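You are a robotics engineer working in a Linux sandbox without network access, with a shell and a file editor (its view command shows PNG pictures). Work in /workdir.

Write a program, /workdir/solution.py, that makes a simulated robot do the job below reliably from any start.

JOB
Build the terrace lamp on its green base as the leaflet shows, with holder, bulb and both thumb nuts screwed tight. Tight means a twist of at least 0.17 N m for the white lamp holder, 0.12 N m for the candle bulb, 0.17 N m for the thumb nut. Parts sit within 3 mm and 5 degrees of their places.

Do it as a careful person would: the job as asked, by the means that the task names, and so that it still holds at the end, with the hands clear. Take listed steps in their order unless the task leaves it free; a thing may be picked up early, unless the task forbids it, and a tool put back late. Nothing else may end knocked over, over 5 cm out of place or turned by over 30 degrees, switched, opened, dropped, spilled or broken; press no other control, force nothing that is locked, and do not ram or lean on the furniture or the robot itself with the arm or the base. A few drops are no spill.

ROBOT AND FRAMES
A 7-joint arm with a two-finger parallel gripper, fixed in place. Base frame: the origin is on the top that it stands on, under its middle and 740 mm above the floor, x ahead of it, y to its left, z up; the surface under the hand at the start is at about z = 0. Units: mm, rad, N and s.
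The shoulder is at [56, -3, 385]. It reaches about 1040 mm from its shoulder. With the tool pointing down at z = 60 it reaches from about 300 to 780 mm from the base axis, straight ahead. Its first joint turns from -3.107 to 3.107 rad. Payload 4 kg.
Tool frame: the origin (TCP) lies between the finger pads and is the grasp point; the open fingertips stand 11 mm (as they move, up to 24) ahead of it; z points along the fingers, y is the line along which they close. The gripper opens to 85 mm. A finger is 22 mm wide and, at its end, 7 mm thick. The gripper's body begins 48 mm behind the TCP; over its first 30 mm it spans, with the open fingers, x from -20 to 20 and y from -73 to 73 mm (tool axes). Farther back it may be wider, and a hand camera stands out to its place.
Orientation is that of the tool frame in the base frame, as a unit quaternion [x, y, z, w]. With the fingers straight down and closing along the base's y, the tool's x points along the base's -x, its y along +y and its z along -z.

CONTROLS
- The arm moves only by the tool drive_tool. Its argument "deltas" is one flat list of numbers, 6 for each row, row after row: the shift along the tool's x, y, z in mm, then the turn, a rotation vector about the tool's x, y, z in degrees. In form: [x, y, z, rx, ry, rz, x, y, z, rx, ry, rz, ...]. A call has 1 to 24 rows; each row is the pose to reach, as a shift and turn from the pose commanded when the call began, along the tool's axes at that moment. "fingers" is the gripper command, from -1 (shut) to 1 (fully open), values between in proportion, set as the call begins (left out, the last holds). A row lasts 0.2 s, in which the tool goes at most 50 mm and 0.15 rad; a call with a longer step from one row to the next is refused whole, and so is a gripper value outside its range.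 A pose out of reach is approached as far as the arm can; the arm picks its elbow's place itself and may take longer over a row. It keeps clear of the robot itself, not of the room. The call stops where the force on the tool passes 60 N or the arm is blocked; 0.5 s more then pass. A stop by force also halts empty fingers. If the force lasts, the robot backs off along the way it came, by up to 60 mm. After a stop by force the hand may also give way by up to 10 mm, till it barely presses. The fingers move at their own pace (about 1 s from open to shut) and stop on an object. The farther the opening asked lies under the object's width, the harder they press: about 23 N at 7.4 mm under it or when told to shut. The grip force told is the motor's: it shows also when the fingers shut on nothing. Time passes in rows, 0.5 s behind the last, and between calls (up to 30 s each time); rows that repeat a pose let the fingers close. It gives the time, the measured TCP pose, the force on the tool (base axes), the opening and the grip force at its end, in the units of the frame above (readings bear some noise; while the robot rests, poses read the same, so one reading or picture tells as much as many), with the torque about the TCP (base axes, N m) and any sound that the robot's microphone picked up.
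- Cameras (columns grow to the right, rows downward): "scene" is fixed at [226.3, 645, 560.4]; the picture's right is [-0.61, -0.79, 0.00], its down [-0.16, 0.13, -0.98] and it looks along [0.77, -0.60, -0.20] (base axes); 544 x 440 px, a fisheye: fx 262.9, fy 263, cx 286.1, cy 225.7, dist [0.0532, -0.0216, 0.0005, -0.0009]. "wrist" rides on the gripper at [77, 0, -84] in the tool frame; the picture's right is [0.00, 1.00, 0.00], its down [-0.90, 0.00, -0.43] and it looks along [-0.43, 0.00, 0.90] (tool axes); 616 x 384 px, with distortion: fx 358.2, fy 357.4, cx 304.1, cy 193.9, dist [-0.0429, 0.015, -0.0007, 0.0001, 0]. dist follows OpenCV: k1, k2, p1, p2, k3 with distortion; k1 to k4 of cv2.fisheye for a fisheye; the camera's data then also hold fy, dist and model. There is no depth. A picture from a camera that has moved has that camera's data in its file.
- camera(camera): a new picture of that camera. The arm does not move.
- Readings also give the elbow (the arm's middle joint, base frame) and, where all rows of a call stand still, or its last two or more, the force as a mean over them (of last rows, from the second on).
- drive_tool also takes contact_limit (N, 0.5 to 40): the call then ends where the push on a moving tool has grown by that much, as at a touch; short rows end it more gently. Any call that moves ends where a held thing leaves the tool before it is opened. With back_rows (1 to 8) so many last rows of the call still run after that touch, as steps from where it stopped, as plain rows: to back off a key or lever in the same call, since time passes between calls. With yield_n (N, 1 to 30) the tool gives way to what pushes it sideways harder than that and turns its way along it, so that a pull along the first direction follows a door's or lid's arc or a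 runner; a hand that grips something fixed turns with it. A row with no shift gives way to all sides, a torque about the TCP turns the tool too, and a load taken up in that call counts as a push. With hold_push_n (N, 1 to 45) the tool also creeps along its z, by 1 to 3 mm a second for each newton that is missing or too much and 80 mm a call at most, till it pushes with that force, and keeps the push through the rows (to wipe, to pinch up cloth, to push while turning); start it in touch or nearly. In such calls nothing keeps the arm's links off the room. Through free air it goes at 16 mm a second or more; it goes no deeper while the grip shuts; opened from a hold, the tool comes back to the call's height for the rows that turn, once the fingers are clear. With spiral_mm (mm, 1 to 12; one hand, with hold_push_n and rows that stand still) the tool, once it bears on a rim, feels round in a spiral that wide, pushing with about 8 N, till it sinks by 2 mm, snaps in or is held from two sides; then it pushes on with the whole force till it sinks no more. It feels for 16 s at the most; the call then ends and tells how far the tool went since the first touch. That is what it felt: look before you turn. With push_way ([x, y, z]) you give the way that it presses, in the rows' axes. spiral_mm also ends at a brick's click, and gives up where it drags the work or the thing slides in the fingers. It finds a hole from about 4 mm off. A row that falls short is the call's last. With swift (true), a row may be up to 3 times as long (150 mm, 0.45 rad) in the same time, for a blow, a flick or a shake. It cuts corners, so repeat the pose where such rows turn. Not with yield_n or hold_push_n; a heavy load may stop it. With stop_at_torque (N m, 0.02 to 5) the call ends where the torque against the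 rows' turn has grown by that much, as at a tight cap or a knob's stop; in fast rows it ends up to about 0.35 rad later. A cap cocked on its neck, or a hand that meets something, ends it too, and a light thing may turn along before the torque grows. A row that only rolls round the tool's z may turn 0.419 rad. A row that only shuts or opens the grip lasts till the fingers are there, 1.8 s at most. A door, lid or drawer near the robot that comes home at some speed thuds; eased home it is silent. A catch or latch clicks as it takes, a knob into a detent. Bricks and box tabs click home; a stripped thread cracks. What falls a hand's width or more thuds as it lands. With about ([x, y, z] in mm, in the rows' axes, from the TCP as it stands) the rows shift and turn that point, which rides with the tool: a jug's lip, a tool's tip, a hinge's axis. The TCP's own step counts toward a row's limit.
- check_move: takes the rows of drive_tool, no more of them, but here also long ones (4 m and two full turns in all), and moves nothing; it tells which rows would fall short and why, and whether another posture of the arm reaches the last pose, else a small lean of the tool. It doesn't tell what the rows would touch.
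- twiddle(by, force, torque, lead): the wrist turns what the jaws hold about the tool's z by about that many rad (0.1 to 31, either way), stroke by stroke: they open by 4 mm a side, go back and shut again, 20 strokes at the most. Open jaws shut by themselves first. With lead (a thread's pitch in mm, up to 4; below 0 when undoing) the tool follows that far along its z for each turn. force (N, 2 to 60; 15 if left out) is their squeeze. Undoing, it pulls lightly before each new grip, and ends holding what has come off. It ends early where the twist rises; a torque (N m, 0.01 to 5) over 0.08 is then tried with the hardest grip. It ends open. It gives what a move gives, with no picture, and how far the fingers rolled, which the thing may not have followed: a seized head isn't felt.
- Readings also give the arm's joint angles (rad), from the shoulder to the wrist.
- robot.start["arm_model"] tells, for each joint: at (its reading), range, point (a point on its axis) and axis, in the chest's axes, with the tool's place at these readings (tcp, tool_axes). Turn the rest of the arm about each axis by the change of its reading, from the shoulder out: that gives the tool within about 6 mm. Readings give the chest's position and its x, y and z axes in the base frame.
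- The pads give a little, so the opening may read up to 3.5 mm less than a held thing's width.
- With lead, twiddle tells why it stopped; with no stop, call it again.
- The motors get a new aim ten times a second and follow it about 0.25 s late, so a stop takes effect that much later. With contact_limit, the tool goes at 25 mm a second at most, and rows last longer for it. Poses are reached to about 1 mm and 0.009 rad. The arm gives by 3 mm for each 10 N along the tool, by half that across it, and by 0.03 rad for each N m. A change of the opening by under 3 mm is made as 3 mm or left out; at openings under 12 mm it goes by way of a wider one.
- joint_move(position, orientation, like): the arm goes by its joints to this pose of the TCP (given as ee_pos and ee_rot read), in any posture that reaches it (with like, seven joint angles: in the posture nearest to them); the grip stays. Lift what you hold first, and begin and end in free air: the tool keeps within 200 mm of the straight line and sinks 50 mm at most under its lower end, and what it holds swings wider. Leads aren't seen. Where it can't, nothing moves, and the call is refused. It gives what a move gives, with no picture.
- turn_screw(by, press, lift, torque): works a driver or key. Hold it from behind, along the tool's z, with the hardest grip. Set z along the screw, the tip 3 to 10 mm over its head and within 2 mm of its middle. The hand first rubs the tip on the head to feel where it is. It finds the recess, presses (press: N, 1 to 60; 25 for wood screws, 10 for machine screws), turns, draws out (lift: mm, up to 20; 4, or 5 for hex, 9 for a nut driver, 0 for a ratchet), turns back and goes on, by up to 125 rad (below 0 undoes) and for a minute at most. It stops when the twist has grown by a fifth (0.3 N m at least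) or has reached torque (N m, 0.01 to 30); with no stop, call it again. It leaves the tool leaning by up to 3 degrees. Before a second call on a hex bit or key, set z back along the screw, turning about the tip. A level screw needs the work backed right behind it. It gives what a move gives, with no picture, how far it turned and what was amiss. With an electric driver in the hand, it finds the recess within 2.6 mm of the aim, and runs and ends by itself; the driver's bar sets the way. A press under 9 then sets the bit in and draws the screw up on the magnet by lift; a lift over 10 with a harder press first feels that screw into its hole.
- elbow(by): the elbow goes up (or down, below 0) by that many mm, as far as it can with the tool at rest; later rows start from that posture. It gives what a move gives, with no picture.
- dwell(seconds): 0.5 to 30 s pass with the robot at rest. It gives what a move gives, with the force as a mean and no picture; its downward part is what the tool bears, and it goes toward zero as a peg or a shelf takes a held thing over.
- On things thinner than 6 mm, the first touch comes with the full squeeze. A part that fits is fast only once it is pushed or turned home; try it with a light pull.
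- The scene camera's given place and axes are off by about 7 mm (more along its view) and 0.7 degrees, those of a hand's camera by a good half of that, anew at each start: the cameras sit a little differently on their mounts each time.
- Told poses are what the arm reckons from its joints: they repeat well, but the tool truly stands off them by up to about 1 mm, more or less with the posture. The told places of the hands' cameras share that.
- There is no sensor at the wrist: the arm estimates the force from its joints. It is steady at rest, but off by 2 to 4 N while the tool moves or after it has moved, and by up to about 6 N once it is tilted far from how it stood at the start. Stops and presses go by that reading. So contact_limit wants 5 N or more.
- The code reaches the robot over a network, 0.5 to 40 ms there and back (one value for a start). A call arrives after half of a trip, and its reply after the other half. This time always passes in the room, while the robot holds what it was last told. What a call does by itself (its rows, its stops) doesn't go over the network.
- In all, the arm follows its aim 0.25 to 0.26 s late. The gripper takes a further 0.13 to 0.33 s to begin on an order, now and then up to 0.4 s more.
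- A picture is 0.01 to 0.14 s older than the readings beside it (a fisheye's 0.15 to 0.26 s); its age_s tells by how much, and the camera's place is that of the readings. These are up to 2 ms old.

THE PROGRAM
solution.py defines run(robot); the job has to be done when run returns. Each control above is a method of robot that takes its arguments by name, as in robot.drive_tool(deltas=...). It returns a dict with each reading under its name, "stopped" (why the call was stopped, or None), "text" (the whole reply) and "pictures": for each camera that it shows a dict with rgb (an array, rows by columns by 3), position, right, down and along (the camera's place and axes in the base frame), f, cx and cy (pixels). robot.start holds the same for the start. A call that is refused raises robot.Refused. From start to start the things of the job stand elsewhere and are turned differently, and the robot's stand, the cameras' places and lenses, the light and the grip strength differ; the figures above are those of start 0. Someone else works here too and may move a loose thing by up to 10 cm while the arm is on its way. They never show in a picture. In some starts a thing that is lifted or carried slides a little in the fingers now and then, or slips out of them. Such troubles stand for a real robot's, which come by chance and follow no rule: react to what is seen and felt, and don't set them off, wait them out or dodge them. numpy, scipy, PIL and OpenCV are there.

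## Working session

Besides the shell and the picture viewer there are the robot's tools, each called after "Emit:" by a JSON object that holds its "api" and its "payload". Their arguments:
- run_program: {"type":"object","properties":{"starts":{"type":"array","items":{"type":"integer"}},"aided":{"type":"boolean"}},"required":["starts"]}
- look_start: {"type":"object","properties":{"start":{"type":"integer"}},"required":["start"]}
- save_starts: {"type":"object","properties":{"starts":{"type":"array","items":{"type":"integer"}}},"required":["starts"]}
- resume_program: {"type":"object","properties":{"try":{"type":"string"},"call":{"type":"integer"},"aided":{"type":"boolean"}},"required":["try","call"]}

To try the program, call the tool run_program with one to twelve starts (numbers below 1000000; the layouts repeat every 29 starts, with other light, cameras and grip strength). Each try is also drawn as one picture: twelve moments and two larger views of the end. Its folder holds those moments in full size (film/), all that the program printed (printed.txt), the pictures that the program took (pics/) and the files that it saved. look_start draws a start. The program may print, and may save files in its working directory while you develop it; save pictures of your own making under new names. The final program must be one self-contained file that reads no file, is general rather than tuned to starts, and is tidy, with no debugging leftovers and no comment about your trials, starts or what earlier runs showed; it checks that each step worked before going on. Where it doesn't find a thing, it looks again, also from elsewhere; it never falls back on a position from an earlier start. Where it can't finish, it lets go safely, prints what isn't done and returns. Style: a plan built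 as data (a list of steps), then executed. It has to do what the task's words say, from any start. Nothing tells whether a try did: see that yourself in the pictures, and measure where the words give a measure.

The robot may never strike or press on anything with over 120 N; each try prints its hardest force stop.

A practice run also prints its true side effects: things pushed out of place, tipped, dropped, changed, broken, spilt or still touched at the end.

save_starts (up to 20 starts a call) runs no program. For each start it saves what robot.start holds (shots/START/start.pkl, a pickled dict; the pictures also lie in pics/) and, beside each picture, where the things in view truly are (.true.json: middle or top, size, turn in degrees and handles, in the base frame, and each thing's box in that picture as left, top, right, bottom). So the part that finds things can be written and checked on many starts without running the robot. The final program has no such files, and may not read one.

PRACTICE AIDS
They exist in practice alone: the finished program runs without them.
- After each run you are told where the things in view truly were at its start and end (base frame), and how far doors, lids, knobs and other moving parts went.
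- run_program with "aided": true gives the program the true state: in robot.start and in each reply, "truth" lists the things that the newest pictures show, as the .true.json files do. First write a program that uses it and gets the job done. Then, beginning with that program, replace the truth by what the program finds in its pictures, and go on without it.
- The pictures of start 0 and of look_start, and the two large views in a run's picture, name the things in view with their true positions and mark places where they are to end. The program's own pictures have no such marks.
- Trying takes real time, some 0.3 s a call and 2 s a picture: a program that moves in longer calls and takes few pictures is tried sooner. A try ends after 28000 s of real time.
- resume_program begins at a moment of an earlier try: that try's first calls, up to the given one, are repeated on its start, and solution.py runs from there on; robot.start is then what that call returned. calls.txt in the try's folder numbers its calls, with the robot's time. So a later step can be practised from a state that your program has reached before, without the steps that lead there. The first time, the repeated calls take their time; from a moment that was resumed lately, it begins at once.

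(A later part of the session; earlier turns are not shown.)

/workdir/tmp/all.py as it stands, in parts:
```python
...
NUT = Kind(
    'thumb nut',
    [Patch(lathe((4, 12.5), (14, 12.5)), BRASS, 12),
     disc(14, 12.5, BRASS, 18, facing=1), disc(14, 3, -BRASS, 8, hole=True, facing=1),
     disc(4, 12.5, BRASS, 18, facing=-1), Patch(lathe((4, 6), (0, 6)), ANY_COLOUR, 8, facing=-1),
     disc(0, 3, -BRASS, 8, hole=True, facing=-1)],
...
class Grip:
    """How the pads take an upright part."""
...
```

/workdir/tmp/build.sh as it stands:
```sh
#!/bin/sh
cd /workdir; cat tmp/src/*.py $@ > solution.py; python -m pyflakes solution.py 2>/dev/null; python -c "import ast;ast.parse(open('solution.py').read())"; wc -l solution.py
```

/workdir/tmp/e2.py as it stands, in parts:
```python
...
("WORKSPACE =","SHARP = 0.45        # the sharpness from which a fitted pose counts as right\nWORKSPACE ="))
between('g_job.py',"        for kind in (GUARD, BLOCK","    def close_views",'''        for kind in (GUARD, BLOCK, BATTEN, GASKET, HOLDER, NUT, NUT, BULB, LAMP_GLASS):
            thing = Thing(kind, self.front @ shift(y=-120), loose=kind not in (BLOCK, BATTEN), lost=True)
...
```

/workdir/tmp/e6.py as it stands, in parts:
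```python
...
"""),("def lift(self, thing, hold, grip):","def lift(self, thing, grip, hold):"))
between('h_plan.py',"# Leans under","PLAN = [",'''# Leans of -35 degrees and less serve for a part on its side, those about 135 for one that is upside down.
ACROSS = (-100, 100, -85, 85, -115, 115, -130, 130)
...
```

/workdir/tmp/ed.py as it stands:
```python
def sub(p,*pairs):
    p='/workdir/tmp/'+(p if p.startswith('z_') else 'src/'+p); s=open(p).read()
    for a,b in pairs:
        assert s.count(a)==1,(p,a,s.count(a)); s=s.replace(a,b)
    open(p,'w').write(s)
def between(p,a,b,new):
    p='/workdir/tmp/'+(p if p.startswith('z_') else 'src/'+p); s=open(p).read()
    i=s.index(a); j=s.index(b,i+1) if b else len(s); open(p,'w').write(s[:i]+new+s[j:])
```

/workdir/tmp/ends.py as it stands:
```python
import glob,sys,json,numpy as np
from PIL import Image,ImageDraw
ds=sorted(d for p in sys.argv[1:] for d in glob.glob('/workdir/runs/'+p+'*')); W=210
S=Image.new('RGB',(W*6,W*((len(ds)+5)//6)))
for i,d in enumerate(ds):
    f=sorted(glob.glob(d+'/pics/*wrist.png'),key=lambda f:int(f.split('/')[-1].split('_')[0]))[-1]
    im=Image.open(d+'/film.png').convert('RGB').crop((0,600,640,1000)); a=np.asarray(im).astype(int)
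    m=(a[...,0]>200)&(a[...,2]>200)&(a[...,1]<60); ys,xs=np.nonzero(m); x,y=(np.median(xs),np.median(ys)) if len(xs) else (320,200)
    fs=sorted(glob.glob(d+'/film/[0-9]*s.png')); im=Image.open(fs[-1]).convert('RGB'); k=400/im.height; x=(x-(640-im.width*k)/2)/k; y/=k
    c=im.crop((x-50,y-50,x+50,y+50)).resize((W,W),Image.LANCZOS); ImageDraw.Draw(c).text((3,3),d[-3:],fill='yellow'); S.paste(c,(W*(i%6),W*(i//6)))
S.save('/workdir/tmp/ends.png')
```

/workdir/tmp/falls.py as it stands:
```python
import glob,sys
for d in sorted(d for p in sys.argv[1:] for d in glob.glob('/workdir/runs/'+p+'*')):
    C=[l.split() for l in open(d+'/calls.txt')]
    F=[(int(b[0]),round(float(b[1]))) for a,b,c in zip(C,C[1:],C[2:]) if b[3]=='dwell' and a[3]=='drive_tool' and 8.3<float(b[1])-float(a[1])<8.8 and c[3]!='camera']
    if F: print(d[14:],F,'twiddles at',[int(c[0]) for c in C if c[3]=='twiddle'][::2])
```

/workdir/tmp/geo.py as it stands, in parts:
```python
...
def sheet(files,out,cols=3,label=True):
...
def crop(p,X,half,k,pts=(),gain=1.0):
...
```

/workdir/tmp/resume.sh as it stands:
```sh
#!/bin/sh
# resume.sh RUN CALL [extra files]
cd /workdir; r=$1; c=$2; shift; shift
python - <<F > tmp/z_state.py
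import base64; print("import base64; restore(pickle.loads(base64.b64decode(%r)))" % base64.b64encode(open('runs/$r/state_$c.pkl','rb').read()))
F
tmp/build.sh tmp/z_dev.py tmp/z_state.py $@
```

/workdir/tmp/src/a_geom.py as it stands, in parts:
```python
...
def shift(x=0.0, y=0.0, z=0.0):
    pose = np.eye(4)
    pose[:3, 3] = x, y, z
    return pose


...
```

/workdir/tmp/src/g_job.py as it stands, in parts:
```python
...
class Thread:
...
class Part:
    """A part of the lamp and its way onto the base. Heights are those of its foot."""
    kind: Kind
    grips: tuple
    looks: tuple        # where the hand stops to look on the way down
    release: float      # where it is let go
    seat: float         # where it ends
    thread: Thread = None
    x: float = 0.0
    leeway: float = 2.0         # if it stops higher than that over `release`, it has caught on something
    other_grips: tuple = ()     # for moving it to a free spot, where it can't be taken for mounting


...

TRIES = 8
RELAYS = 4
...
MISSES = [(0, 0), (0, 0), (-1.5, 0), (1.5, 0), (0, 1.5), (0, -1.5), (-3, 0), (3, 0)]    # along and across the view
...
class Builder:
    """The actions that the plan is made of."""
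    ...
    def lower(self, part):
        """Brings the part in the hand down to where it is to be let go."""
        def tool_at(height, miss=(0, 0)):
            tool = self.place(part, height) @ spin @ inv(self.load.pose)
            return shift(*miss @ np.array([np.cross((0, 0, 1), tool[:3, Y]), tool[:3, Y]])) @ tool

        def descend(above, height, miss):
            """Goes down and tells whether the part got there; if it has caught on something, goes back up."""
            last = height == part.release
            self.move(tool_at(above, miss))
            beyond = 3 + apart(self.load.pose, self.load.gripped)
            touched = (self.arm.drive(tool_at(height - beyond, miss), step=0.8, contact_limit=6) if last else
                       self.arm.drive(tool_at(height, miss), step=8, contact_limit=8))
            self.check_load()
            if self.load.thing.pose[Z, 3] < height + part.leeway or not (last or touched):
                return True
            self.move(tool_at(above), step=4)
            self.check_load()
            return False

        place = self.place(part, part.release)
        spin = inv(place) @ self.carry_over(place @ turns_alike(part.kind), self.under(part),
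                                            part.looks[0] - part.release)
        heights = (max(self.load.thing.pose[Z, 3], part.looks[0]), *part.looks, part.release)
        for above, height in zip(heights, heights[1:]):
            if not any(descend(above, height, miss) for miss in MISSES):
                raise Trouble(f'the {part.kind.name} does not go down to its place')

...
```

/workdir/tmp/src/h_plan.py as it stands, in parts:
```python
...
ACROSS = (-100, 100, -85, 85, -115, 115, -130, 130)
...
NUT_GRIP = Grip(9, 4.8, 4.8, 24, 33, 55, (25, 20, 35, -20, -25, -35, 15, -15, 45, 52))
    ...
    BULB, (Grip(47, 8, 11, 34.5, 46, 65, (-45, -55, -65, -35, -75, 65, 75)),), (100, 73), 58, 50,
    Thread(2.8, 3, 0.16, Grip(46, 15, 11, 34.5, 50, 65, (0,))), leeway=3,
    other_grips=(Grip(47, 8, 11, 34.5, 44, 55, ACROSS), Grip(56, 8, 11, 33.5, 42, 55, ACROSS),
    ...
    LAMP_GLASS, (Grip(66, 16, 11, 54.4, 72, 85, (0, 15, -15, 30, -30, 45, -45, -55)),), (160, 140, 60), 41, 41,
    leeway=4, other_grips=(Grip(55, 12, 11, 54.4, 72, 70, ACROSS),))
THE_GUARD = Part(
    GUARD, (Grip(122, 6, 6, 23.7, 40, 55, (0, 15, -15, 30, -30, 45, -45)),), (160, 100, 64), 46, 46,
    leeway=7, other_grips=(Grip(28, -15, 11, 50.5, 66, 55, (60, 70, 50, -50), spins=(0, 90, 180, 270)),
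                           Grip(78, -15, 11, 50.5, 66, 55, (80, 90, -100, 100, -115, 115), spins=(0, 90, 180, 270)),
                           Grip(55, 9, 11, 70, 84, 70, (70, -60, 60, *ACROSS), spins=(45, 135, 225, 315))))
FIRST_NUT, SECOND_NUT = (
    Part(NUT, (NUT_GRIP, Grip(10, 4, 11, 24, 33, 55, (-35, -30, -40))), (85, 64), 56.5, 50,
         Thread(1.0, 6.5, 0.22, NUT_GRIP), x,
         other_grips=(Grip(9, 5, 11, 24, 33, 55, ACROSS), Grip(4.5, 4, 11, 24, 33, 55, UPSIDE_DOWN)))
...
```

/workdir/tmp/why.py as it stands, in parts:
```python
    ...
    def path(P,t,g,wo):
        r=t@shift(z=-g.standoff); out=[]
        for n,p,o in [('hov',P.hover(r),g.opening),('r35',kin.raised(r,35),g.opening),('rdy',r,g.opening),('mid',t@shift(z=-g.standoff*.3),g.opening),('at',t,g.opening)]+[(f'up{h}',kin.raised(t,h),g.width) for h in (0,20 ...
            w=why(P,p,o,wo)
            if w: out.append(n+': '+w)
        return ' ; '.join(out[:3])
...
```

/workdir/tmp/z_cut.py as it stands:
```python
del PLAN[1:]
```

```bash
cd /workdir && cat > /tmp/e3.py <<'E'
import sys; sys.path.insert(0,'/workdir/tmp')
from ed import *
sub('g_job.py',
('''    leeway: float = 2.0         # if it stops higher than that over `release`, it has caught on something
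''','''    leeways: tuple = (2.0,)     # a stop higher than that over `release` means that it has caught; tried in turn
'''),
('TRIES = 8','TRIES = 12'),
('def descend(above, height, miss):','def descend(above, height, leeway, miss):'),
('height + part.leeway or','height + leeway or'),
('any(descend(above, height, miss) for miss in MISSES)','any(descend(above, height, *option) for option in product(part.leeways, MISSES))'))
sub('h_plan.py',
('leeway=3,','leeways=(3,),'),
('leeway=4, other','leeways=(4,), other'),
('''    leeway=7, other_grips=(Grip(28, -15, 11, 50.5, 66, 55, (60, 70, 50, -50), spins=(0, 90, 180, 270)),
                           Grip(78, -15, 11, 50.5, 66, 55, (80, 90, -100, 100, -115, 115), spins=(0, 90, 180, 270)),
                           Grip(55, 9, 11, 70, 84, 70, (70, -60, 60, *ACROSS), spins=(45, 135, 225, 315))))
''','''    leeways=(7,),
    other_grips=(Grip(28, -15, 11, 50.5, 66, 55, (60, 70, 50, -50), spins=(0, 90, 180, 270)),
                 Grip(78, -15, 11, 50.5, 66, 55, (80, 90, -100, 100, -115, 115), spins=(0, 90, 180, 270)),
                 Grip(55, 9, 11, 70, 84, 70, (70, -60, 60, *ACROSS), spins=(45, 135, 225, 315))))
'''),
('Thread(1.0, 6.5, 0.22, NUT_GRIP), x,','Thread(1.0, 6.5, 0.22, NUT_GRIP), x, leeways=(1.0, 2.0),'))
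E
python /tmp/e3.py && cat > tmp/z_t6.py <<'E'

_place = Builder.place
def biased(b, part, height):
    p = _place(b, part, height)
    return p @ shift(*BIAS) if b.load and part.kind is NUT else p
Builder.place = biased
E
echo "BIAS = (0.9, -0.9)" > tmp/z_t7.py; tmp/resume.sh 069_start413 512 tmp/z_cut.py tmp/z_t6.py tmp/z_t7.py
```

```text
1782 solution.py
```

Emit:
{"api": "resume_program", "payload": {"try": "069_start413", "call": 512, "aided": true}}

```text
start 413: the program ran to its end; ended at 954 s after 38 calls; force stops 0; side effects: none; picture: runs/080_start413/film.png
truly, at the start (base frame, mm): red gasket middle [640.0, -230.0, 15.0], turned 90.0 degrees; lamp glass middle [313.0, -8.0, 56.0], turned 57.0 degrees; brass guard middle [163.0, -229.0, 64.0], turned 55.0 degrees; white lamp holder middle [620.0, -92.0, 16.0], turned -176.0 degrees; candle bulb middle [780.0, -150.0, 18.0], turned 79.0 degrees; thumb nut middle [479.0, 88.0, 7.0], turned -162.0 degrees; thumb nut middle [317.0, -140.0, 7.0], turned 26.0 degrees
truly, at the end (base frame, mm): red gasket middle [461.0, -170.0, 39.0], turned 60.0 degrees; lamp glass middle [460.0, -170.0, 97.0], turned 42.0 degrees; brass guard middle [459.0, -169.0, 110.0], turned -180.0 degrees; white lamp holder middle [460.0, -170.0, 52.0], turned 175.0 degrees; candle bulb middle [460.0, -170.0, 92.0], turned -5.0 degrees; thumb nut middle [394.0, -170.0, 63.0], turned 33.0 degrees; thumb nut middle [526.0, -170.0, 57.0], turned 69.0 degrees; leaflet middle [552.0, -378.0, 133.0], turned 178.0 degrees
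The lamp is built.
```

```bash
cd /workdir && cut -c1-150 runs/080_start413/log.txt; echo "BIAS = (-1.2, 0.6)" > tmp/z_t7.py; tmp/resume.sh 069_start413 512 tmp/z_cut.py tmp/z_t6.py tmp/z_t7.py
```

```text
== set the second thumb nut on its stud c1 t908.7 cpu1
  reach thumb nut [479.3  88.6  29.2] lean -20 q [0.2 1.1 0.  1.5 0.  0.9 0. ] c1
   reached err [ 0.  -0.5  0. ] tilt 0
   load p3 c13 w24.9 [ 0.  -0.2  0. ] [ 0.1  0.  -0. ] at [ -19.7 -257.     0.6] 0.3 err [-0.  -0.6  0.6] tilt 0
   load p4 c21 w24.9 [ 0.  -0.4 -0. ] [-0.1  0.   0. ] at [ 67.   -1.2 150.9] 0.4 err [-0.5  0.7 -0.1] tilt 0
   load p5 c25 w24.9 [ 0.  -0.4  0. ] [-0.1  0.  -0. ] at [66.2 -1.4 85.7] 0.3 err [-0.6  0.8  0.7] tilt 1
   load p6 c29 w24.9 [ 0.  -0.4 -0. ] [-0.1 -0.  -0. ] at [67.6 -2.1 65.1] 0.3 err [0.2 0.7 0.1] tilt 1
   [31] drive_tool stop: stopped in row 8: the force on the tool changed by as much as was aske   [1.6, -0.8, -4.1] 
   load p7 c33 w24.9 [ 0.  -0.4 -0. ] [ 1.1 -0.   0.8] at [66.5  0.3 57.3] 0.1 err [-0.7  0.2  1.3] tilt 0
   inspect p8 [ 0.   0.1  0.3 -0.2  0.2] 0.73 1.0 [([394.0, -170.0, 63.0], 0)]
1782 solution.py
```

Emit:
{"api": "resume_program", "payload": {"try": "069_start413", "call": 512, "aided": true}}

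```text
start 413: the program ran to its end; ended at 957 s after 38 calls; force stops 0; side effects: none; picture: runs/081_start413/film.png
truly, at the start (base frame, mm): red gasket middle [640.0, -230.0, 15.0], turned 90.0 degrees; lamp glass middle [313.0, -8.0, 56.0], turned 57.0 degrees; brass guard middle [163.0, -229.0, 64.0], turned 55.0 degrees; white lamp holder middle [620.0, -92.0, 16.0], turned -176.0 degrees; candle bulb middle [780.0, -150.0, 18.0], turned 79.0 degrees; thumb nut middle [479.0, 88.0, 7.0], turned -162.0 degrees; thumb nut middle [317.0, -140.0, 7.0], turned 26.0 degrees
truly, at the end (base frame, mm): red gasket middle [461.0, -170.0, 39.0], turned 60.0 degrees; lamp glass middle [460.0, -170.0, 97.0], turned 42.0 degrees; brass guard middle [459.0, -169.0, 110.0], turned -180.0 degrees; white lamp holder middle [460.0, -170.0, 52.0], turned 175.0 degrees; candle bulb middle [460.0, -170.0, 92.0], turned -5.0 degrees; thumb nut middle [394.0, -170.0, 63.0], turned 18.0 degrees; thumb nut middle [526.0, -170.0, 57.0], turned 69.0 degrees; leaflet middle [552.0, -378.0, 133.0], turned 178.0 degrees
The lamp is built.
```

```bash
cd /workdir && cut -c1-150 runs/081_start413/log.txt
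```

```text
== set the second thumb nut on its stud c1 t908.7 cpu0
  reach thumb nut [479.3  88.6  29.2] lean -20 q [0.2 1.1 0.  1.5 0.  0.9 0. ] c1
   reached err [-0.4 -0.5  0. ] tilt 0
   load p3 c13 w24.9 [ 0.  -0.2  0. ] [ 0.7  0.  -0.2] at [ -19.6 -257.6    0.2] 0.6 err [-1.2 -0.1  0.3] tilt 0
   load p4 c21 w24.9 [-0.1 -0.4  0. ] [-0.  0. -0.] at [ 64.9   0.3 150.3] 0.2 err [ 0.6  0.1 -0.6] tilt 0
   load p5 c25 w24.9 [-0.1 -0.3 -0. ] [-0. -0. -0.] at [64.9  0.4 85.5] 0.4 err [-0.2 -0.1  0.5] tilt 1
   load p6 c29 w24.9 [-0.1 -0.4  0.1] [-0.   0.1 -0.1] at [64.1  0.9 64.4] 0.2 err [ 0.6  0.7 -0.5] tilt 1
   [31] drive_tool stop: stopped in row 12: the force on the tool changed by as much as was ask   [0.4, -1.1, 0.2] 
   load p7 c33 w24.9 [ 0.1 -0.8 -0. ] [ 0.2 -0.   0.1] at [65.3 -0.  56.2] 0.2 err [0.1 0.6 0.2] tilt 0
   inspect p8 [ 0.1  0.   0.4 -0.1  0.2] 0.75 1.0 [([394.0, -170.0, 63.0], 0)]
```

```bash
cd /workdir && tmp/build.sh tmp/z_dev.py
```

```text
1773 solution.py
```

Emit:
{"api": "run_program", "payload": {"starts": [444,357], "aided": true}}

```text
start 444: the program ran to its end; ended at 1403 s after 800 calls; force stops 0; side effects: none; picture: runs/082_start444/film.png
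truly, at the start (base frame, mm): red gasket middle [170.0, 260.0, 15.0], turned 0.0 degrees; lamp glass middle [146.0, 588.0, 56.0], turned -174.0 degrees; brass guard middle [304.0, 722.0, 64.0], turned 1.0 degrees; white lamp holder middle [254.0, 248.0, 16.0], turned 13.0 degrees; candle bulb middle [317.0, 102.0, 18.0], turned -131.0 degrees; thumb nut middle [416.0, 408.0, 7.0], turned 25.0 degrees; thumb nut middle [240.0, 612.0, 7.0], turned -18.0 degrees
truly, at the end (base frame, mm): lamp glass middle [230.0, 440.0, 97.0], turned -174.0 degrees; brass guard middle [230.0, 440.0, 110.0], turned 89.0 degrees; white lamp holder middle [230.0, 440.0, 52.0], turned 69.0 degrees; candle bulb middle [230.0, 440.0, 92.0], turned -55.0 degrees; thumb nut middle [230.0, 374.0, 57.0], turned 63.0 degrees; thumb nut middle [230.0, 506.0, 57.0], turned -102.0 degrees; leaflet middle [-23.0, 523.0, 133.0], turned 95.0 degrees
The lamp is built.

start 357: the program ran to its end; ended at 1314 s after 769 calls; force stops 0; side effects: none; picture: runs/082_start357/film.png
truly, at the start (base frame, mm): red gasket middle [170.0, 260.0, 15.0], turned 0.0 degrees; lamp glass middle [146.0, 588.0, 56.0], turned -174.0 degrees; brass guard middle [304.0, 722.0, 64.0], turned 1.0 degrees; white lamp holder middle [254.0, 248.0, 16.0], turned 13.0 degrees; candle bulb middle [317.0, 102.0, 18.0], turned -131.0 degrees; thumb nut middle [416.0, 408.0, 7.0], turned 25.0 degrees; thumb nut middle [240.0, 612.0, 7.0], turned -18.0 degrees; leaflet middle [-23.0, 523.0, 133.0], turned 95.0 degrees
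truly, at the end (base frame, mm): lamp glass middle [230.0, 440.0, 97.0], turned -174.0 degrees; brass guard middle [231.0, 440.0, 110.0], turned 90.0 degrees; candle bulb middle [230.0, 440.0, 92.0], turned -29.0 degrees; thumb nut middle [230.0, 374.0, 57.0], turned 75.0 degrees; thumb nut middle [230.0, 506.0, 57.0], turned 166.0 degrees; leaflet middle [-23.0, 523.0, 133.0], turned 95.0 degrees
The lamp is built.
```

```bash
cd /workdir && for d in runs/082_*; do echo $d; grep TROUBLE $d/log.txt | cut -c1-140; sed -n '/set the first thumb/,$p' $d/log.txt | cut -c1-150 | grep -v "reach"; done
```

```text
runs/082_start357
   TROUBLE the thumb nut is not where it was c543 p83 w33.1 ['take', 'lift', 'reach', 'watch']
== set the first thumb nut on its stud c302 t667.9 cpu76
   load p73 c315 w23.2 [ 0. -0. -0.] [-0.6  0.  -0.5] at [ -31.3 -186.3    0. ] 0.1 err [ 0.9  0.1 -0.2] tilt 0
   load p74 c324 w23.2 [ 0.  -0.1  0.1] [-0.1 -0.  -0.3] at [-66.2   0.9 150.5] 0.3 err [ 0.  -0.4  0.2] tilt 0
   load p75 c328 w23.2 [-0.  -0.1  0.1] [-0.  -0.1 -0.2] at [-65.4  -0.5  84.8] 0.2 err [ 0.1  0.5 -0.4] tilt 0
   load p76 c332 w23.2 [-0.  -0.1  0.1] [-0.  -0.1 -0.3] at [-65.4  -0.3  64.4] 0.4 err [-0.1  0.5  0.2] tilt 0
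   [334] drive_tool stop: stopped in row 13: the force on the tool changed by as much as was ask   [-0.3, -0.1, 5.1] 
   load p77 c336 w23.2 [ 0.  -0.1  0.1] [-0.  -0.1 -0.2] at [-65.9   0.4  56.8] 0.1 err [0.  0.2 0.6] tilt 0
   inspect p78 [-0.   0.2  2.1 -0.  -0.1] 0.67 1.0 [([230.0, 374.0, 63.0], 0)]
== screw the first thumb nut tight c341 t722.6 cpu80
   inspect p81 [ 0.   0.3  1.7 -0.1  0. ] 0.71 1.0 [([230.0, 374.0, 57.0], 0)]
== set the second thumb nut on its stud c533 t987.8 cpu81
== set the second thumb nut on its stud c545 t1005.2 cpu85
   examined upset thumb nut 0 err [ 0.8 -0.5  0. ] tilt 0 p86
   load p89 c571 w24.9 [ 0. -0.  0.] [-0.2 -0.  -0.1] at [245.3   7.4   0.2] 0.1 err [ 0.3 -0.3  0. ] tilt 0
   load p90 c579 w24.9 [ 0.  -0.1  0. ] [ 0.3  0.  -0.1] at [ 65.   -0.5 150.3] 0.4 err [ 1.2 -0.6  0.1] tilt 1
   load p91 c583 w24.9 [ 0. -0. -0.] [ 0.2  0.  -0.1] at [66.8  0.3 84.7] 0.4 err [ 0.3 -1.  -0.5] tilt 1
   load p92 c587 w24.9 [ 0.  -0.1 -0. ] [ 0.2  0.  -0.1] at [64.9  0.  64.2] 0.3 err [ 0.6 -0.9 -0.1] tilt 1
   [589] drive_tool stop: stopped in row 14: the force on the tool changed by as much as was ask   [0.9, -0.6, 2.0] 
   load p93 c591 w24.9 [ 0.  -0.1 -0. ] [ 0.2  0.  -0.1] at [66.1  0.  56.6] 0.2 err [ 0.6 -0.7  0.3] tilt 0
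   inspect p94 [-0.1  0.   1.7 -0.  -0. ] 0.78 1.0 [([230.0, 506.0, 63.0], 0)]
== screw the second thumb nut tight c596 t1087.0 cpu92
   inspect p97 [-0.   0.   0.6 -0.3  0.1] 0.86 1.0 [([230.0, 506.0, 57.0], 0)]
== take the hand away c762 t1302.6 cpu94
runs/082_start444
   TROUBLE the white lamp holder is not where it was c41 p13 w44.1 ['take', 'lift', 'reach', 'watch']
   TROUBLE stopped in row 3: the held thing left the tool; the commande c69 p19 w0.0 ['take', 'lift', 'move', 'expect_no']
== set the first thumb nut on its stud c359 t789.2 cpu96
   load p85 c372 w23.1 [ 0. -0. -0.] [-0.4  0.  -0.3] at [ -31.5 -186.1    0.2] 0.2 err [-0.2  1.3  0.3] tilt 0
   load p86 c381 w23.1 [ 0. -0.  0.] [ 0.2 -0.  -0.1] at [-65.8   1.  150.3] 0.4 err [0.3 0.3 0.4] tilt 0
   load p87 c385 w23.1 [-0.  -0.   0.1] [ 0.1 -0.1 -0.1] at [-65.8   0.6  85. ] 0.5 err [0.8 1.2 0.1] tilt 0
   load p88 c389 w23.1 [ 0. -0.  0.] [ 0.2 -0.  -0.1] at [-65.5  -0.5  63.8] 0.2 err [ 0.8  0.6 -0.1] tilt 0
   [391] drive_tool stop: stopped in row 14: the force on the tool changed by as much as was ask   [-1.1, 0.8, 0.5] 
   load p89 c393 w23.1 [-0. -0.  0.] [ 0.1 -0.  -0.1] at [-66.2  -0.   56.5] 0.2 err [0.3 0.9 0.5] tilt 0
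   inspect p90 [-0.1 -0.1  1.8  0.1 -0.1] 0.64 1.0 [([230.0, 374.0, 63.0], 0)]
== screw the first thumb nut tight c398 t845.0 cpu100
   inspect p93 [ 0.  -0.1  2.3  0.   0. ] 0.7 1.0 [([230.0, 374.0, 57.0], 0)]
== set the second thumb nut on its stud c590 t1129.1 cpu101
   load p96 c605 w23.1 [ 0.  -0.3  0. ] [ 1.1  0.  -0.3] at [173.  -10.4  -0. ] 0.4 err [1.  0.4 0.1] tilt 0
   load p97 c610 w23.1 [ 0.  -0.4  0. ] [ 0.1  0.  -0. ] at [ 65.4   0.  149.9] 0.5 err [-0.  -1.2  0. ] tilt 0
   load p98 c614 w23.1 [-0.  -0.4  0. ] [ 0.1  0.  -0. ] at [65.1  0.  85. ] 0.1 err [ 0.  -0.4  0.1] tilt 1
   load p99 c618 w23.1 [-0.  -0.3  0. ] [ 0.  0. -0.] at [66.1  0.1 64.4] 0.1 err [-0.  -0.6  0.6] tilt 1
   [620] drive_tool stop: stopped in row 14: the force on the tool changed by as much as was ask   [-1.8, -1.6, 2.4] 
   load p100 c622 w23.1 [-0.  -0.7  0. ] [0.1 0.  0.1] at [64.9 -0.1 56.5] 0.4 err [ 0.  -0.8  0.7] tilt 0
   inspect p101 [ 0.1 -0.   0.6  0.   0.1] 0.72 1.0 [([230.0, 506.0, 63.0], 0)]
== screw the second thumb nut tight c627 t1175.1 cpu105
   inspect p104 [ 0.  -0.   0.8 -0.1  0.1] 0.79 1.0 [([230.0, 506.0, 57.0], 0)]
== take the hand away c793 t1390.8 cpu106
```

```bash
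cd /workdir && rm -rf tmp/src_bak10 && cp -r tmp/src tmp/src_bak10 && tmp/build.sh && awk 'length>120' solution.py | wc -l; grep -nE "pickle|open\(|truth|hook|log\(" solution.py; grep -n "leeway\|^TRIES" solution.py; md5sum solution.py; ls runs | tail -4
```

```text
1679 solution.py
0
1126:    leeways: tuple = (2.0,)     # a stop higher than that over `release` means that it has caught; tried in turn
1138:TRIES = 12
1437:        def descend(above, height, leeway, miss):
1445:            if self.load.thing.pose[Z, 3] < height + leeway or not (last or touched):
1456:            if not any(descend(above, height, *option) for option in product(part.leeways, MISSES)):
1633:    Thread(2.8, 3, 0.16, Grip(46, 15, 11, 34.5, 50, 65, (0,))), leeways=(3,),
1640:    leeways=(4,), other_grips=(Grip(55, 12, 11, 54.4, 72, 70, ACROSS),))
1643:    leeways=(7,),
1649:         Thread(1.0, 6.5, 0.22, NUT_GRIP), x, leeways=(1.0, 2.0),
9aad5429386bad6650ebdb9b13f1bbb4  solution.py
080_start413
081_start413
082_start357
082_start444
```

Emit:
{"api": "run_program", "payload": {"starts": [421,422,423,424,425,426,427,428,429,430,431,432]}}

```text
start 421: the program ran to its end; ended at 1279 s after 748 calls; force stops 0; side effects: none; picture: runs/083_start421/film.png
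truly, at the start (base frame, mm): red gasket middle [360.0, 230.0, 15.0], turned -90.0 degrees; lamp glass middle [704.0, 204.0, 56.0], turned 97.0 degrees; brass guard middle [843.0, 147.0, 64.0], turned -101.0 degrees; white lamp holder middle [521.0, -1.0, 16.0], turned 39.0 degrees; candle bulb middle [327.0, 78.0, 18.0], turned 37.0 degrees; thumb nut middle [414.0, 60.0, 7.0], turned -66.0 degrees; thumb nut middle [615.0, 68.0, 7.0], turned -21.0 degrees
truly, at the end (base frame, mm): red gasket middle [540.0, 170.0, 39.0], turned -10.0 degrees; lamp glass middle [540.0, 170.0, 97.0], turned 96.0 degrees; brass guard middle [540.0, 171.0, 110.0], turned 180.0 degrees; white lamp holder middle [540.0, 170.0, 52.0], turned 62.0 degrees; candle bulb middle [540.0, 170.0, 92.0], turned -135.0 degrees; thumb nut middle [474.0, 170.0, 57.0], turned 132.0 degrees; thumb nut middle [606.0, 170.0, 57.0], turned -96.0 degrees
The lamp is built.

start 422: the program ran to its end; ended at 1469 s after 885 calls; force stops 0; side effects: none; picture: runs/083_start422/film.png
truly, at the start (base frame, mm): red gasket middle [540.0, -330.0, 15.0], turned 90.0 degrees; lamp glass middle [362.0, -37.0, 56.0], turned 14.0 degrees; brass guard middle [96.0, -376.0, 64.0], turned 91.0 degrees; white lamp holder middle [647.0, -328.0, 16.0], turned -128.0 degrees; candle bulb middle [487.0, -240.0, 18.0], turned 10.0 degrees; thumb nut middle [340.0, -429.0, 7.0], turned -110.0 degrees; thumb nut middle [440.0, -161.0, 7.0], turned 145.0 degrees; leaflet middle [318.0, -579.0, 133.0], turned 178.0 degrees
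truly, at the end (base frame, mm): red gasket middle [360.0, -270.0, 39.0], turned -119.0 degrees; lamp glass middle [360.0, -270.0, 97.0], turned -31.0 degrees; brass guard middle [360.0, -270.0, 110.0], turned 179.0 degrees; white lamp holder middle [360.0, -270.0, 52.0], turned -141.0 degrees; candle bulb middle [360.0, -270.0, 92.0], turned 12.0 degrees; thumb nut middle [294.0, -270.0, 57.0], turned -149.0 degrees; thumb nut middle [426.0, -270.0, 57.0], turned 144.0 degrees
The lamp is built.

start 423: the program ran to its end; ended at 1176 s after 742 calls; force stops 0; side effects: none; picture: runs/083_start423/film.png
truly, at the start (base frame, mm): red gasket middle [310.0, 180.0, 15.0], turned -90.0 degrees; lamp glass middle [381.0, 1.0, 56.0], turned -172.0 degrees; brass guard middle [809.0, 123.0, 64.0], turned -71.0 degrees; white lamp holder middle [552.0, -46.0, 16.0], turned -1.0 degrees; candle bulb middle [481.0, 260.0, 17.0], turned -123.0 degrees; thumb nut middle [592.0, 253.0, 7.0], turned 171.0 degrees; thumb nut middle [453.0, -48.0, 7.0], turned -5.0 degrees; leaflet middle [559.0, 397.0, 133.0], turned -2.0 degrees
truly, at the end (base frame, mm): red gasket middle [491.0, 120.0, 39.0], turned 114.0 degrees; lamp glass middle [489.0, 120.0, 97.0], turned -157.0 degrees; brass guard middle [490.0, 119.0, 110.0], turned 0.0 degrees; candle bulb middle [490.0, 120.0, 92.0], turned 176.0 degrees; thumb nut middle [556.0, 120.0, 57.0], turned -162.0 degrees; thumb nut middle [424.0, 120.0, 57.0], turned -157.0 degrees
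The lamp is built.

start 424: the program ran to its end; ended at 1358 s after 845 calls; force stops 0; side effects: none; picture: runs/083_start424/film.png
truly, at the start (base frame, mm): red gasket middle [690.0, 120.0, 15.0], turned 90.0 degrees; lamp glass middle [310.0, 46.0, 56.0], turned -144.0 degrees; brass guard middle [332.0, 305.0, 64.0], turned 83.0 degrees; white lamp holder middle [439.0, 309.0, 16.0], turned 176.0 degrees; candle bulb middle [723.0, 214.0, 18.0], turned 119.0 degrees; thumb nut middle [497.0, 353.0, 7.0], turned 99.0 degrees; thumb nut middle [509.0, 39.0, 7.0], turned 107.0 degrees; leaflet middle [570.0, -119.0, 133.0], turned 179.0 degrees
truly, at the end (base frame, mm): lamp glass middle [509.0, 181.0, 97.0], turned -152.0 degrees; brass guard middle [509.0, 181.0, 110.0], turned 0.0 degrees; white lamp holder middle [510.0, 180.0, 52.0], turned 160.0 degrees; candle bulb middle [510.0, 180.0, 92.0], turned 121.0 degrees; thumb nut middle [576.0, 180.0, 57.0], turned -4.0 degrees; thumb nut middle [444.0, 180.0, 57.0], turned 130.0 degrees
The lamp is built.

start 425: the program ran to its end; ended at 1316 s after 729 calls; force stops 0; side effects: none; picture: runs/083_start425/film.png
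truly, at the start (base frame, mm): red gasket middle [325.0, -651.0, 15.0], turned 45.0 degrees; lamp glass middle [169.0, -333.0, 56.0], turned 120.0 degrees; brass guard middle [3.0, -300.0, 64.0], turned 70.0 degrees; white lamp holder middle [322.0, -335.0, 16.0], turned -128.0 degrees; candle bulb middle [441.0, -467.0, 18.0], turned 74.0 degrees; thumb nut middle [116.0, -391.0, 7.0], turned 107.0 degrees; thumb nut middle [242.0, -271.0, 7.0], turned -110.0 degrees; leaflet middle [84.0, -738.0, 133.0], turned 137.0 degrees
truly, at the end (base frame, mm): red gasket middle [240.0, -481.0, 39.0], turned 7.0 degrees; lamp glass middle [240.0, -481.0, 97.0], turned 119.0 degrees; brass guard middle [241.0, -480.0, 110.0], turned 135.0 degrees; candle bulb middle [240.0, -481.0, 92.0], turned 14.0 degrees; thumb nut middle [287.0, -528.0, 57.0], turned 166.0 degrees; thumb nut middle [194.0, -434.0, 57.0], turned 72.0 degrees
The lamp is built.

start 426: the program ran to its end; ended at 1390 s after 776 calls; force stops 0; side effects: none; picture: runs/083_start426/film.png
truly, at the start (base frame, mm): red gasket middle [325.0, -651.0, 15.0], turned 45.0 degrees; lamp glass middle [385.0, -326.0, 56.0], turned -105.0 degrees; brass guard middle [80.0, -279.0, 64.0], turned 61.0 degrees; white lamp holder middle [391.0, -568.0, 16.0], turned -38.0 degrees; candle bulb middle [369.0, -459.0, 18.0], turned 58.0 degrees; thumb nut middle [167.0, -545.0, 7.0], turned 128.0 degrees; thumb nut middle [354.0, -433.0, 7.0], turned 9.0 degrees
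truly, at the end (base frame, mm): red gasket middle [239.0, -481.0, 39.0], turned 112.0 degrees; lamp glass middle [240.0, -481.0, 97.0], turned -135.0 degrees; brass guard middle [240.0, -480.0, 110.0], turned 135.0 degrees; candle bulb middle [240.0, -481.0, 92.0], turned -3.0 degrees; thumb nut middle [194.0, -434.0, 57.0], turned 5.0 degrees; thumb nut middle [287.0, -528.0, 57.0], turned 29.0 degrees
The lamp is built.

start 427: the program ran to its end; ended at 1280 s after 793 calls; force stops 0; side effects: none; picture: runs/083_start427/film.png
truly, at the start (base frame, mm): red gasket middle [325.0, -580.0, 15.0], turned 45.0 degrees; lamp glass middle [-25.0, -261.0, 56.0], turned 14.0 degrees; brass guard middle [286.0, -215.0, 64.0], turned -28.0 degrees; white lamp holder middle [500.0, -446.0, 16.0], turned -125.0 degrees; candle bulb middle [549.0, -535.0, 18.0], turned -80.0 degrees; thumb nut middle [383.0, -472.0, 7.0], turned 143.0 degrees; thumb nut middle [80.0, -317.0, 7.0], turned 126.0 degrees
truly, at the end (base frame, mm): red gasket middle [240.0, -410.0, 39.0], turned -3.0 degrees; lamp glass middle [240.0, -409.0, 97.0], turned 59.0 degrees; brass guard middle [240.0, -410.0, 110.0], turned -45.0 degrees; white lamp holder middle [240.0, -410.0, 52.0], turned -153.0 degrees; candle bulb middle [240.0, -410.0, 92.0], turned 10.0 degrees; thumb nut middle [287.0, -457.0, 57.0], turned 97.0 degrees; thumb nut middle [194.0, -363.0, 57.0], turned -18.0 degrees
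The lamp is built.

start 428: the program ran to its end; ended at 1263 s after 778 calls; force stops 0; side effects: none; picture: runs/083_start428/film.png
truly, at the start (base frame, mm): red gasket middle [360.0, 130.0, 15.0], turned -90.0 degrees; lamp glass middle [714.0, 165.0, 56.0], turned -173.0 degrees; brass guard middle [851.0, 113.0, 64.0], turned -124.0 degrees; white lamp holder middle [438.0, 192.0, 16.0], turned -53.0 degrees; candle bulb middle [689.0, 67.0, 18.0], turned 140.0 degrees; thumb nut middle [363.0, 19.0, 7.0], turned -157.0 degrees; thumb nut middle [731.0, -40.0, 7.0], turned 9.0 degrees
truly, at the end (base frame, mm): lamp glass middle [540.0, 70.0, 97.0], turned -174.0 degrees; brass guard middle [540.0, 70.0, 110.0], turned -180.0 degrees; candle bulb middle [540.0, 70.0, 92.0], turned -59.0 degrees; thumb nut middle [474.0, 70.0, 57.0], turned 42.0 degrees; thumb nut middle [606.0, 70.0, 57.0], turned 162.0 degrees
The lamp is built.

start 429: the program ran to its end; ended at 1307 s after 783 calls; force stops 0; side effects: none; picture: runs/083_start429/film.png
truly, at the start (base frame, mm): red gasket middle [690.0, -330.0, 15.0], turned 90.0 degrees; lamp glass middle [364.0, -373.0, 56.0], turned 42.0 degrees; brass guard middle [233.0, -183.0, 64.0], turned 107.0 degrees; white lamp holder middle [634.0, -141.0, 16.0], turned 22.0 degrees; candle bulb middle [897.0, -203.0, 18.0], turned 168.0 degrees; thumb nut middle [347.0, -277.0, 7.0], turned 102.0 degrees; thumb nut middle [569.0, -162.0, 7.0], turned -168.0 degrees; leaflet middle [388.0, -554.0, 133.0], turned -177.0 degrees
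truly, at the end (base frame, mm): red gasket middle [511.0, -270.0, 39.0], turned 151.0 degrees; lamp glass middle [510.0, -270.0, 97.0], turned 57.0 degrees; brass guard middle [509.0, -270.0, 110.0], turned 180.0 degrees; white lamp holder middle [510.0, -270.0, 52.0], turned 21.0 degrees; candle bulb middle [510.0, -270.0, 92.0], turned 176.0 degrees; thumb nut middle [444.0, -270.0, 57.0], turned -36.0 degrees; thumb nut middle [576.0, -270.0, 57.0], turned -158.0 degrees
The lamp is built.

start 430: the program ran to its end; ended at 1280 s after 773 calls; force stops 0; side effects: none; picture: runs/083_start430/film.png
truly, at the start (base frame, mm): red gasket middle [356.0, 329.0, 15.0], turned -92.0 degrees; lamp glass middle [665.0, 182.0, 56.0], turned -51.0 degrees; brass guard middle [814.0, 198.0, 64.0], turned -81.0 degrees; white lamp holder middle [284.0, 91.0, 16.0], turned -167.0 degrees; candle bulb middle [232.0, 345.0, 18.0], turned 47.0 degrees; thumb nut middle [518.0, 163.0, 7.0], turned 134.0 degrees; thumb nut middle [685.0, 304.0, 7.0], turned -77.0 degrees
truly, at the end (base frame, mm): red gasket middle [541.0, 270.0, 39.0], turned -180.0 degrees; lamp glass middle [540.0, 270.0, 97.0], turned -36.0 degrees; brass guard middle [540.0, 270.0, 110.0], turned 0.0 degrees; white lamp holder middle [540.0, 270.0, 52.0], turned -139.0 degrees; candle bulb middle [540.0, 270.0, 92.0], turned -75.0 degrees; thumb nut middle [474.0, 270.0, 57.0], turned -30.0 degrees; thumb nut middle [606.0, 270.0, 57.0], turned 50.0 degrees
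The lamp is built.

start 431: the program ran to its end; ended at 1413 s after 835 calls; force stops 0; side effects: none; picture: runs/083_start431/film.png
truly, at the start (base frame, mm): red gasket middle [360.0, 330.0, 15.0], turned -90.0 degrees; lamp glass middle [687.0, 371.0, 56.0], turned -170.0 degrees; brass guard middle [786.0, 223.0, 64.0], turned -99.0 degrees; white lamp holder middle [404.0, 191.0, 16.0], turned -71.0 degrees; candle bulb middle [286.0, 489.0, 18.0], turned 85.0 degrees; thumb nut middle [600.0, 382.0, 7.0], turned -122.0 degrees; thumb nut middle [576.0, 127.0, 7.0], turned -46.0 degrees
truly, at the end (base frame, mm): red gasket middle [540.0, 270.0, 39.0], turned -53.0 degrees; lamp glass middle [540.0, 270.0, 97.0], turned -170.0 degrees; brass guard middle [540.0, 269.0, 110.0], turned 0.0 degrees; white lamp holder middle [540.0, 270.0, 52.0], turned -65.0 degrees; candle bulb middle [540.0, 270.0, 92.0], turned -81.0 degrees; thumb nut middle [474.0, 270.0, 57.0], turned -144.0 degrees; thumb nut middle [606.0, 270.0, 57.0], turned -114.0 degrees
The lamp is built.

start 432: the program ran to its end; ended at 1354 s after 825 calls; force stops 0; side effects: none; picture: runs/083_start432/film.png
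truly, at the start (base frame, mm): red gasket middle [488.0, -21.0, 15.0], turned -135.0 degrees; lamp glass middle [708.0, -190.0, 56.0], turned -15.0 degrees; brass guard middle [711.0, -459.0, 64.0], turned -175.0 degrees; white lamp holder middle [420.0, -239.0, 16.0], turned -14.0 degrees; candle bulb middle [408.0, 72.0, 18.0], turned -103.0 degrees; thumb nut middle [649.0, -113.0, 7.0], turned -151.0 degrees; thumb nut middle [710.0, -297.0, 7.0], turned 170.0 degrees
truly, at the end (base frame, mm): red gasket middle [573.0, -191.0, 39.0], turned 50.0 degrees; lamp glass middle [573.0, -191.0, 97.0], turned -15.0 degrees; brass guard middle [574.0, -191.0, 110.0], turned 135.0 degrees; white lamp holder middle [573.0, -191.0, 52.0], turned 9.0 degrees; candle bulb middle [573.0, -191.0, 92.0], turned -101.0 degrees; thumb nut middle [526.0, -144.0, 57.0], turned -100.0 degrees; thumb nut middle [619.0, -237.0, 57.0], turned -71.0 degrees
The lamp is built.
```

```bash
cd /workdir && python tmp/falls.py 083; python - <<'E'
import glob
from PIL import Image,ImageDraw
ds=sorted(glob.glob('/workdir/runs/083_*')); S=Image.new('RGB',(1400,3*290))
for i,d in enumerate(ds):
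    fs=sorted(glob.glob(d+'/pics/*wrist.png'),key=lambda f:int(f.split('/')[-1].split('_')[0]))
    c=Image.open(fs[-2]).convert('RGB').crop((76,0,540,384)).resize((350,290),Image.LANCZOS); ImageDraw.Draw(c).text((3,3),d[-3:],fill='yellow'); S.paste(c,(350*(i%4),290*(i//4)))
S.save('/workdir/tmp/sheet.png')
E
python tmp/ends.py 083
```

```text
083_start422 [(525, 956)] twiddles at [80, 177]
083_start426 [(211, 558)] twiddles at [79, 177]
083_start430 [(174, 481)] twiddles at [81, 141]
```

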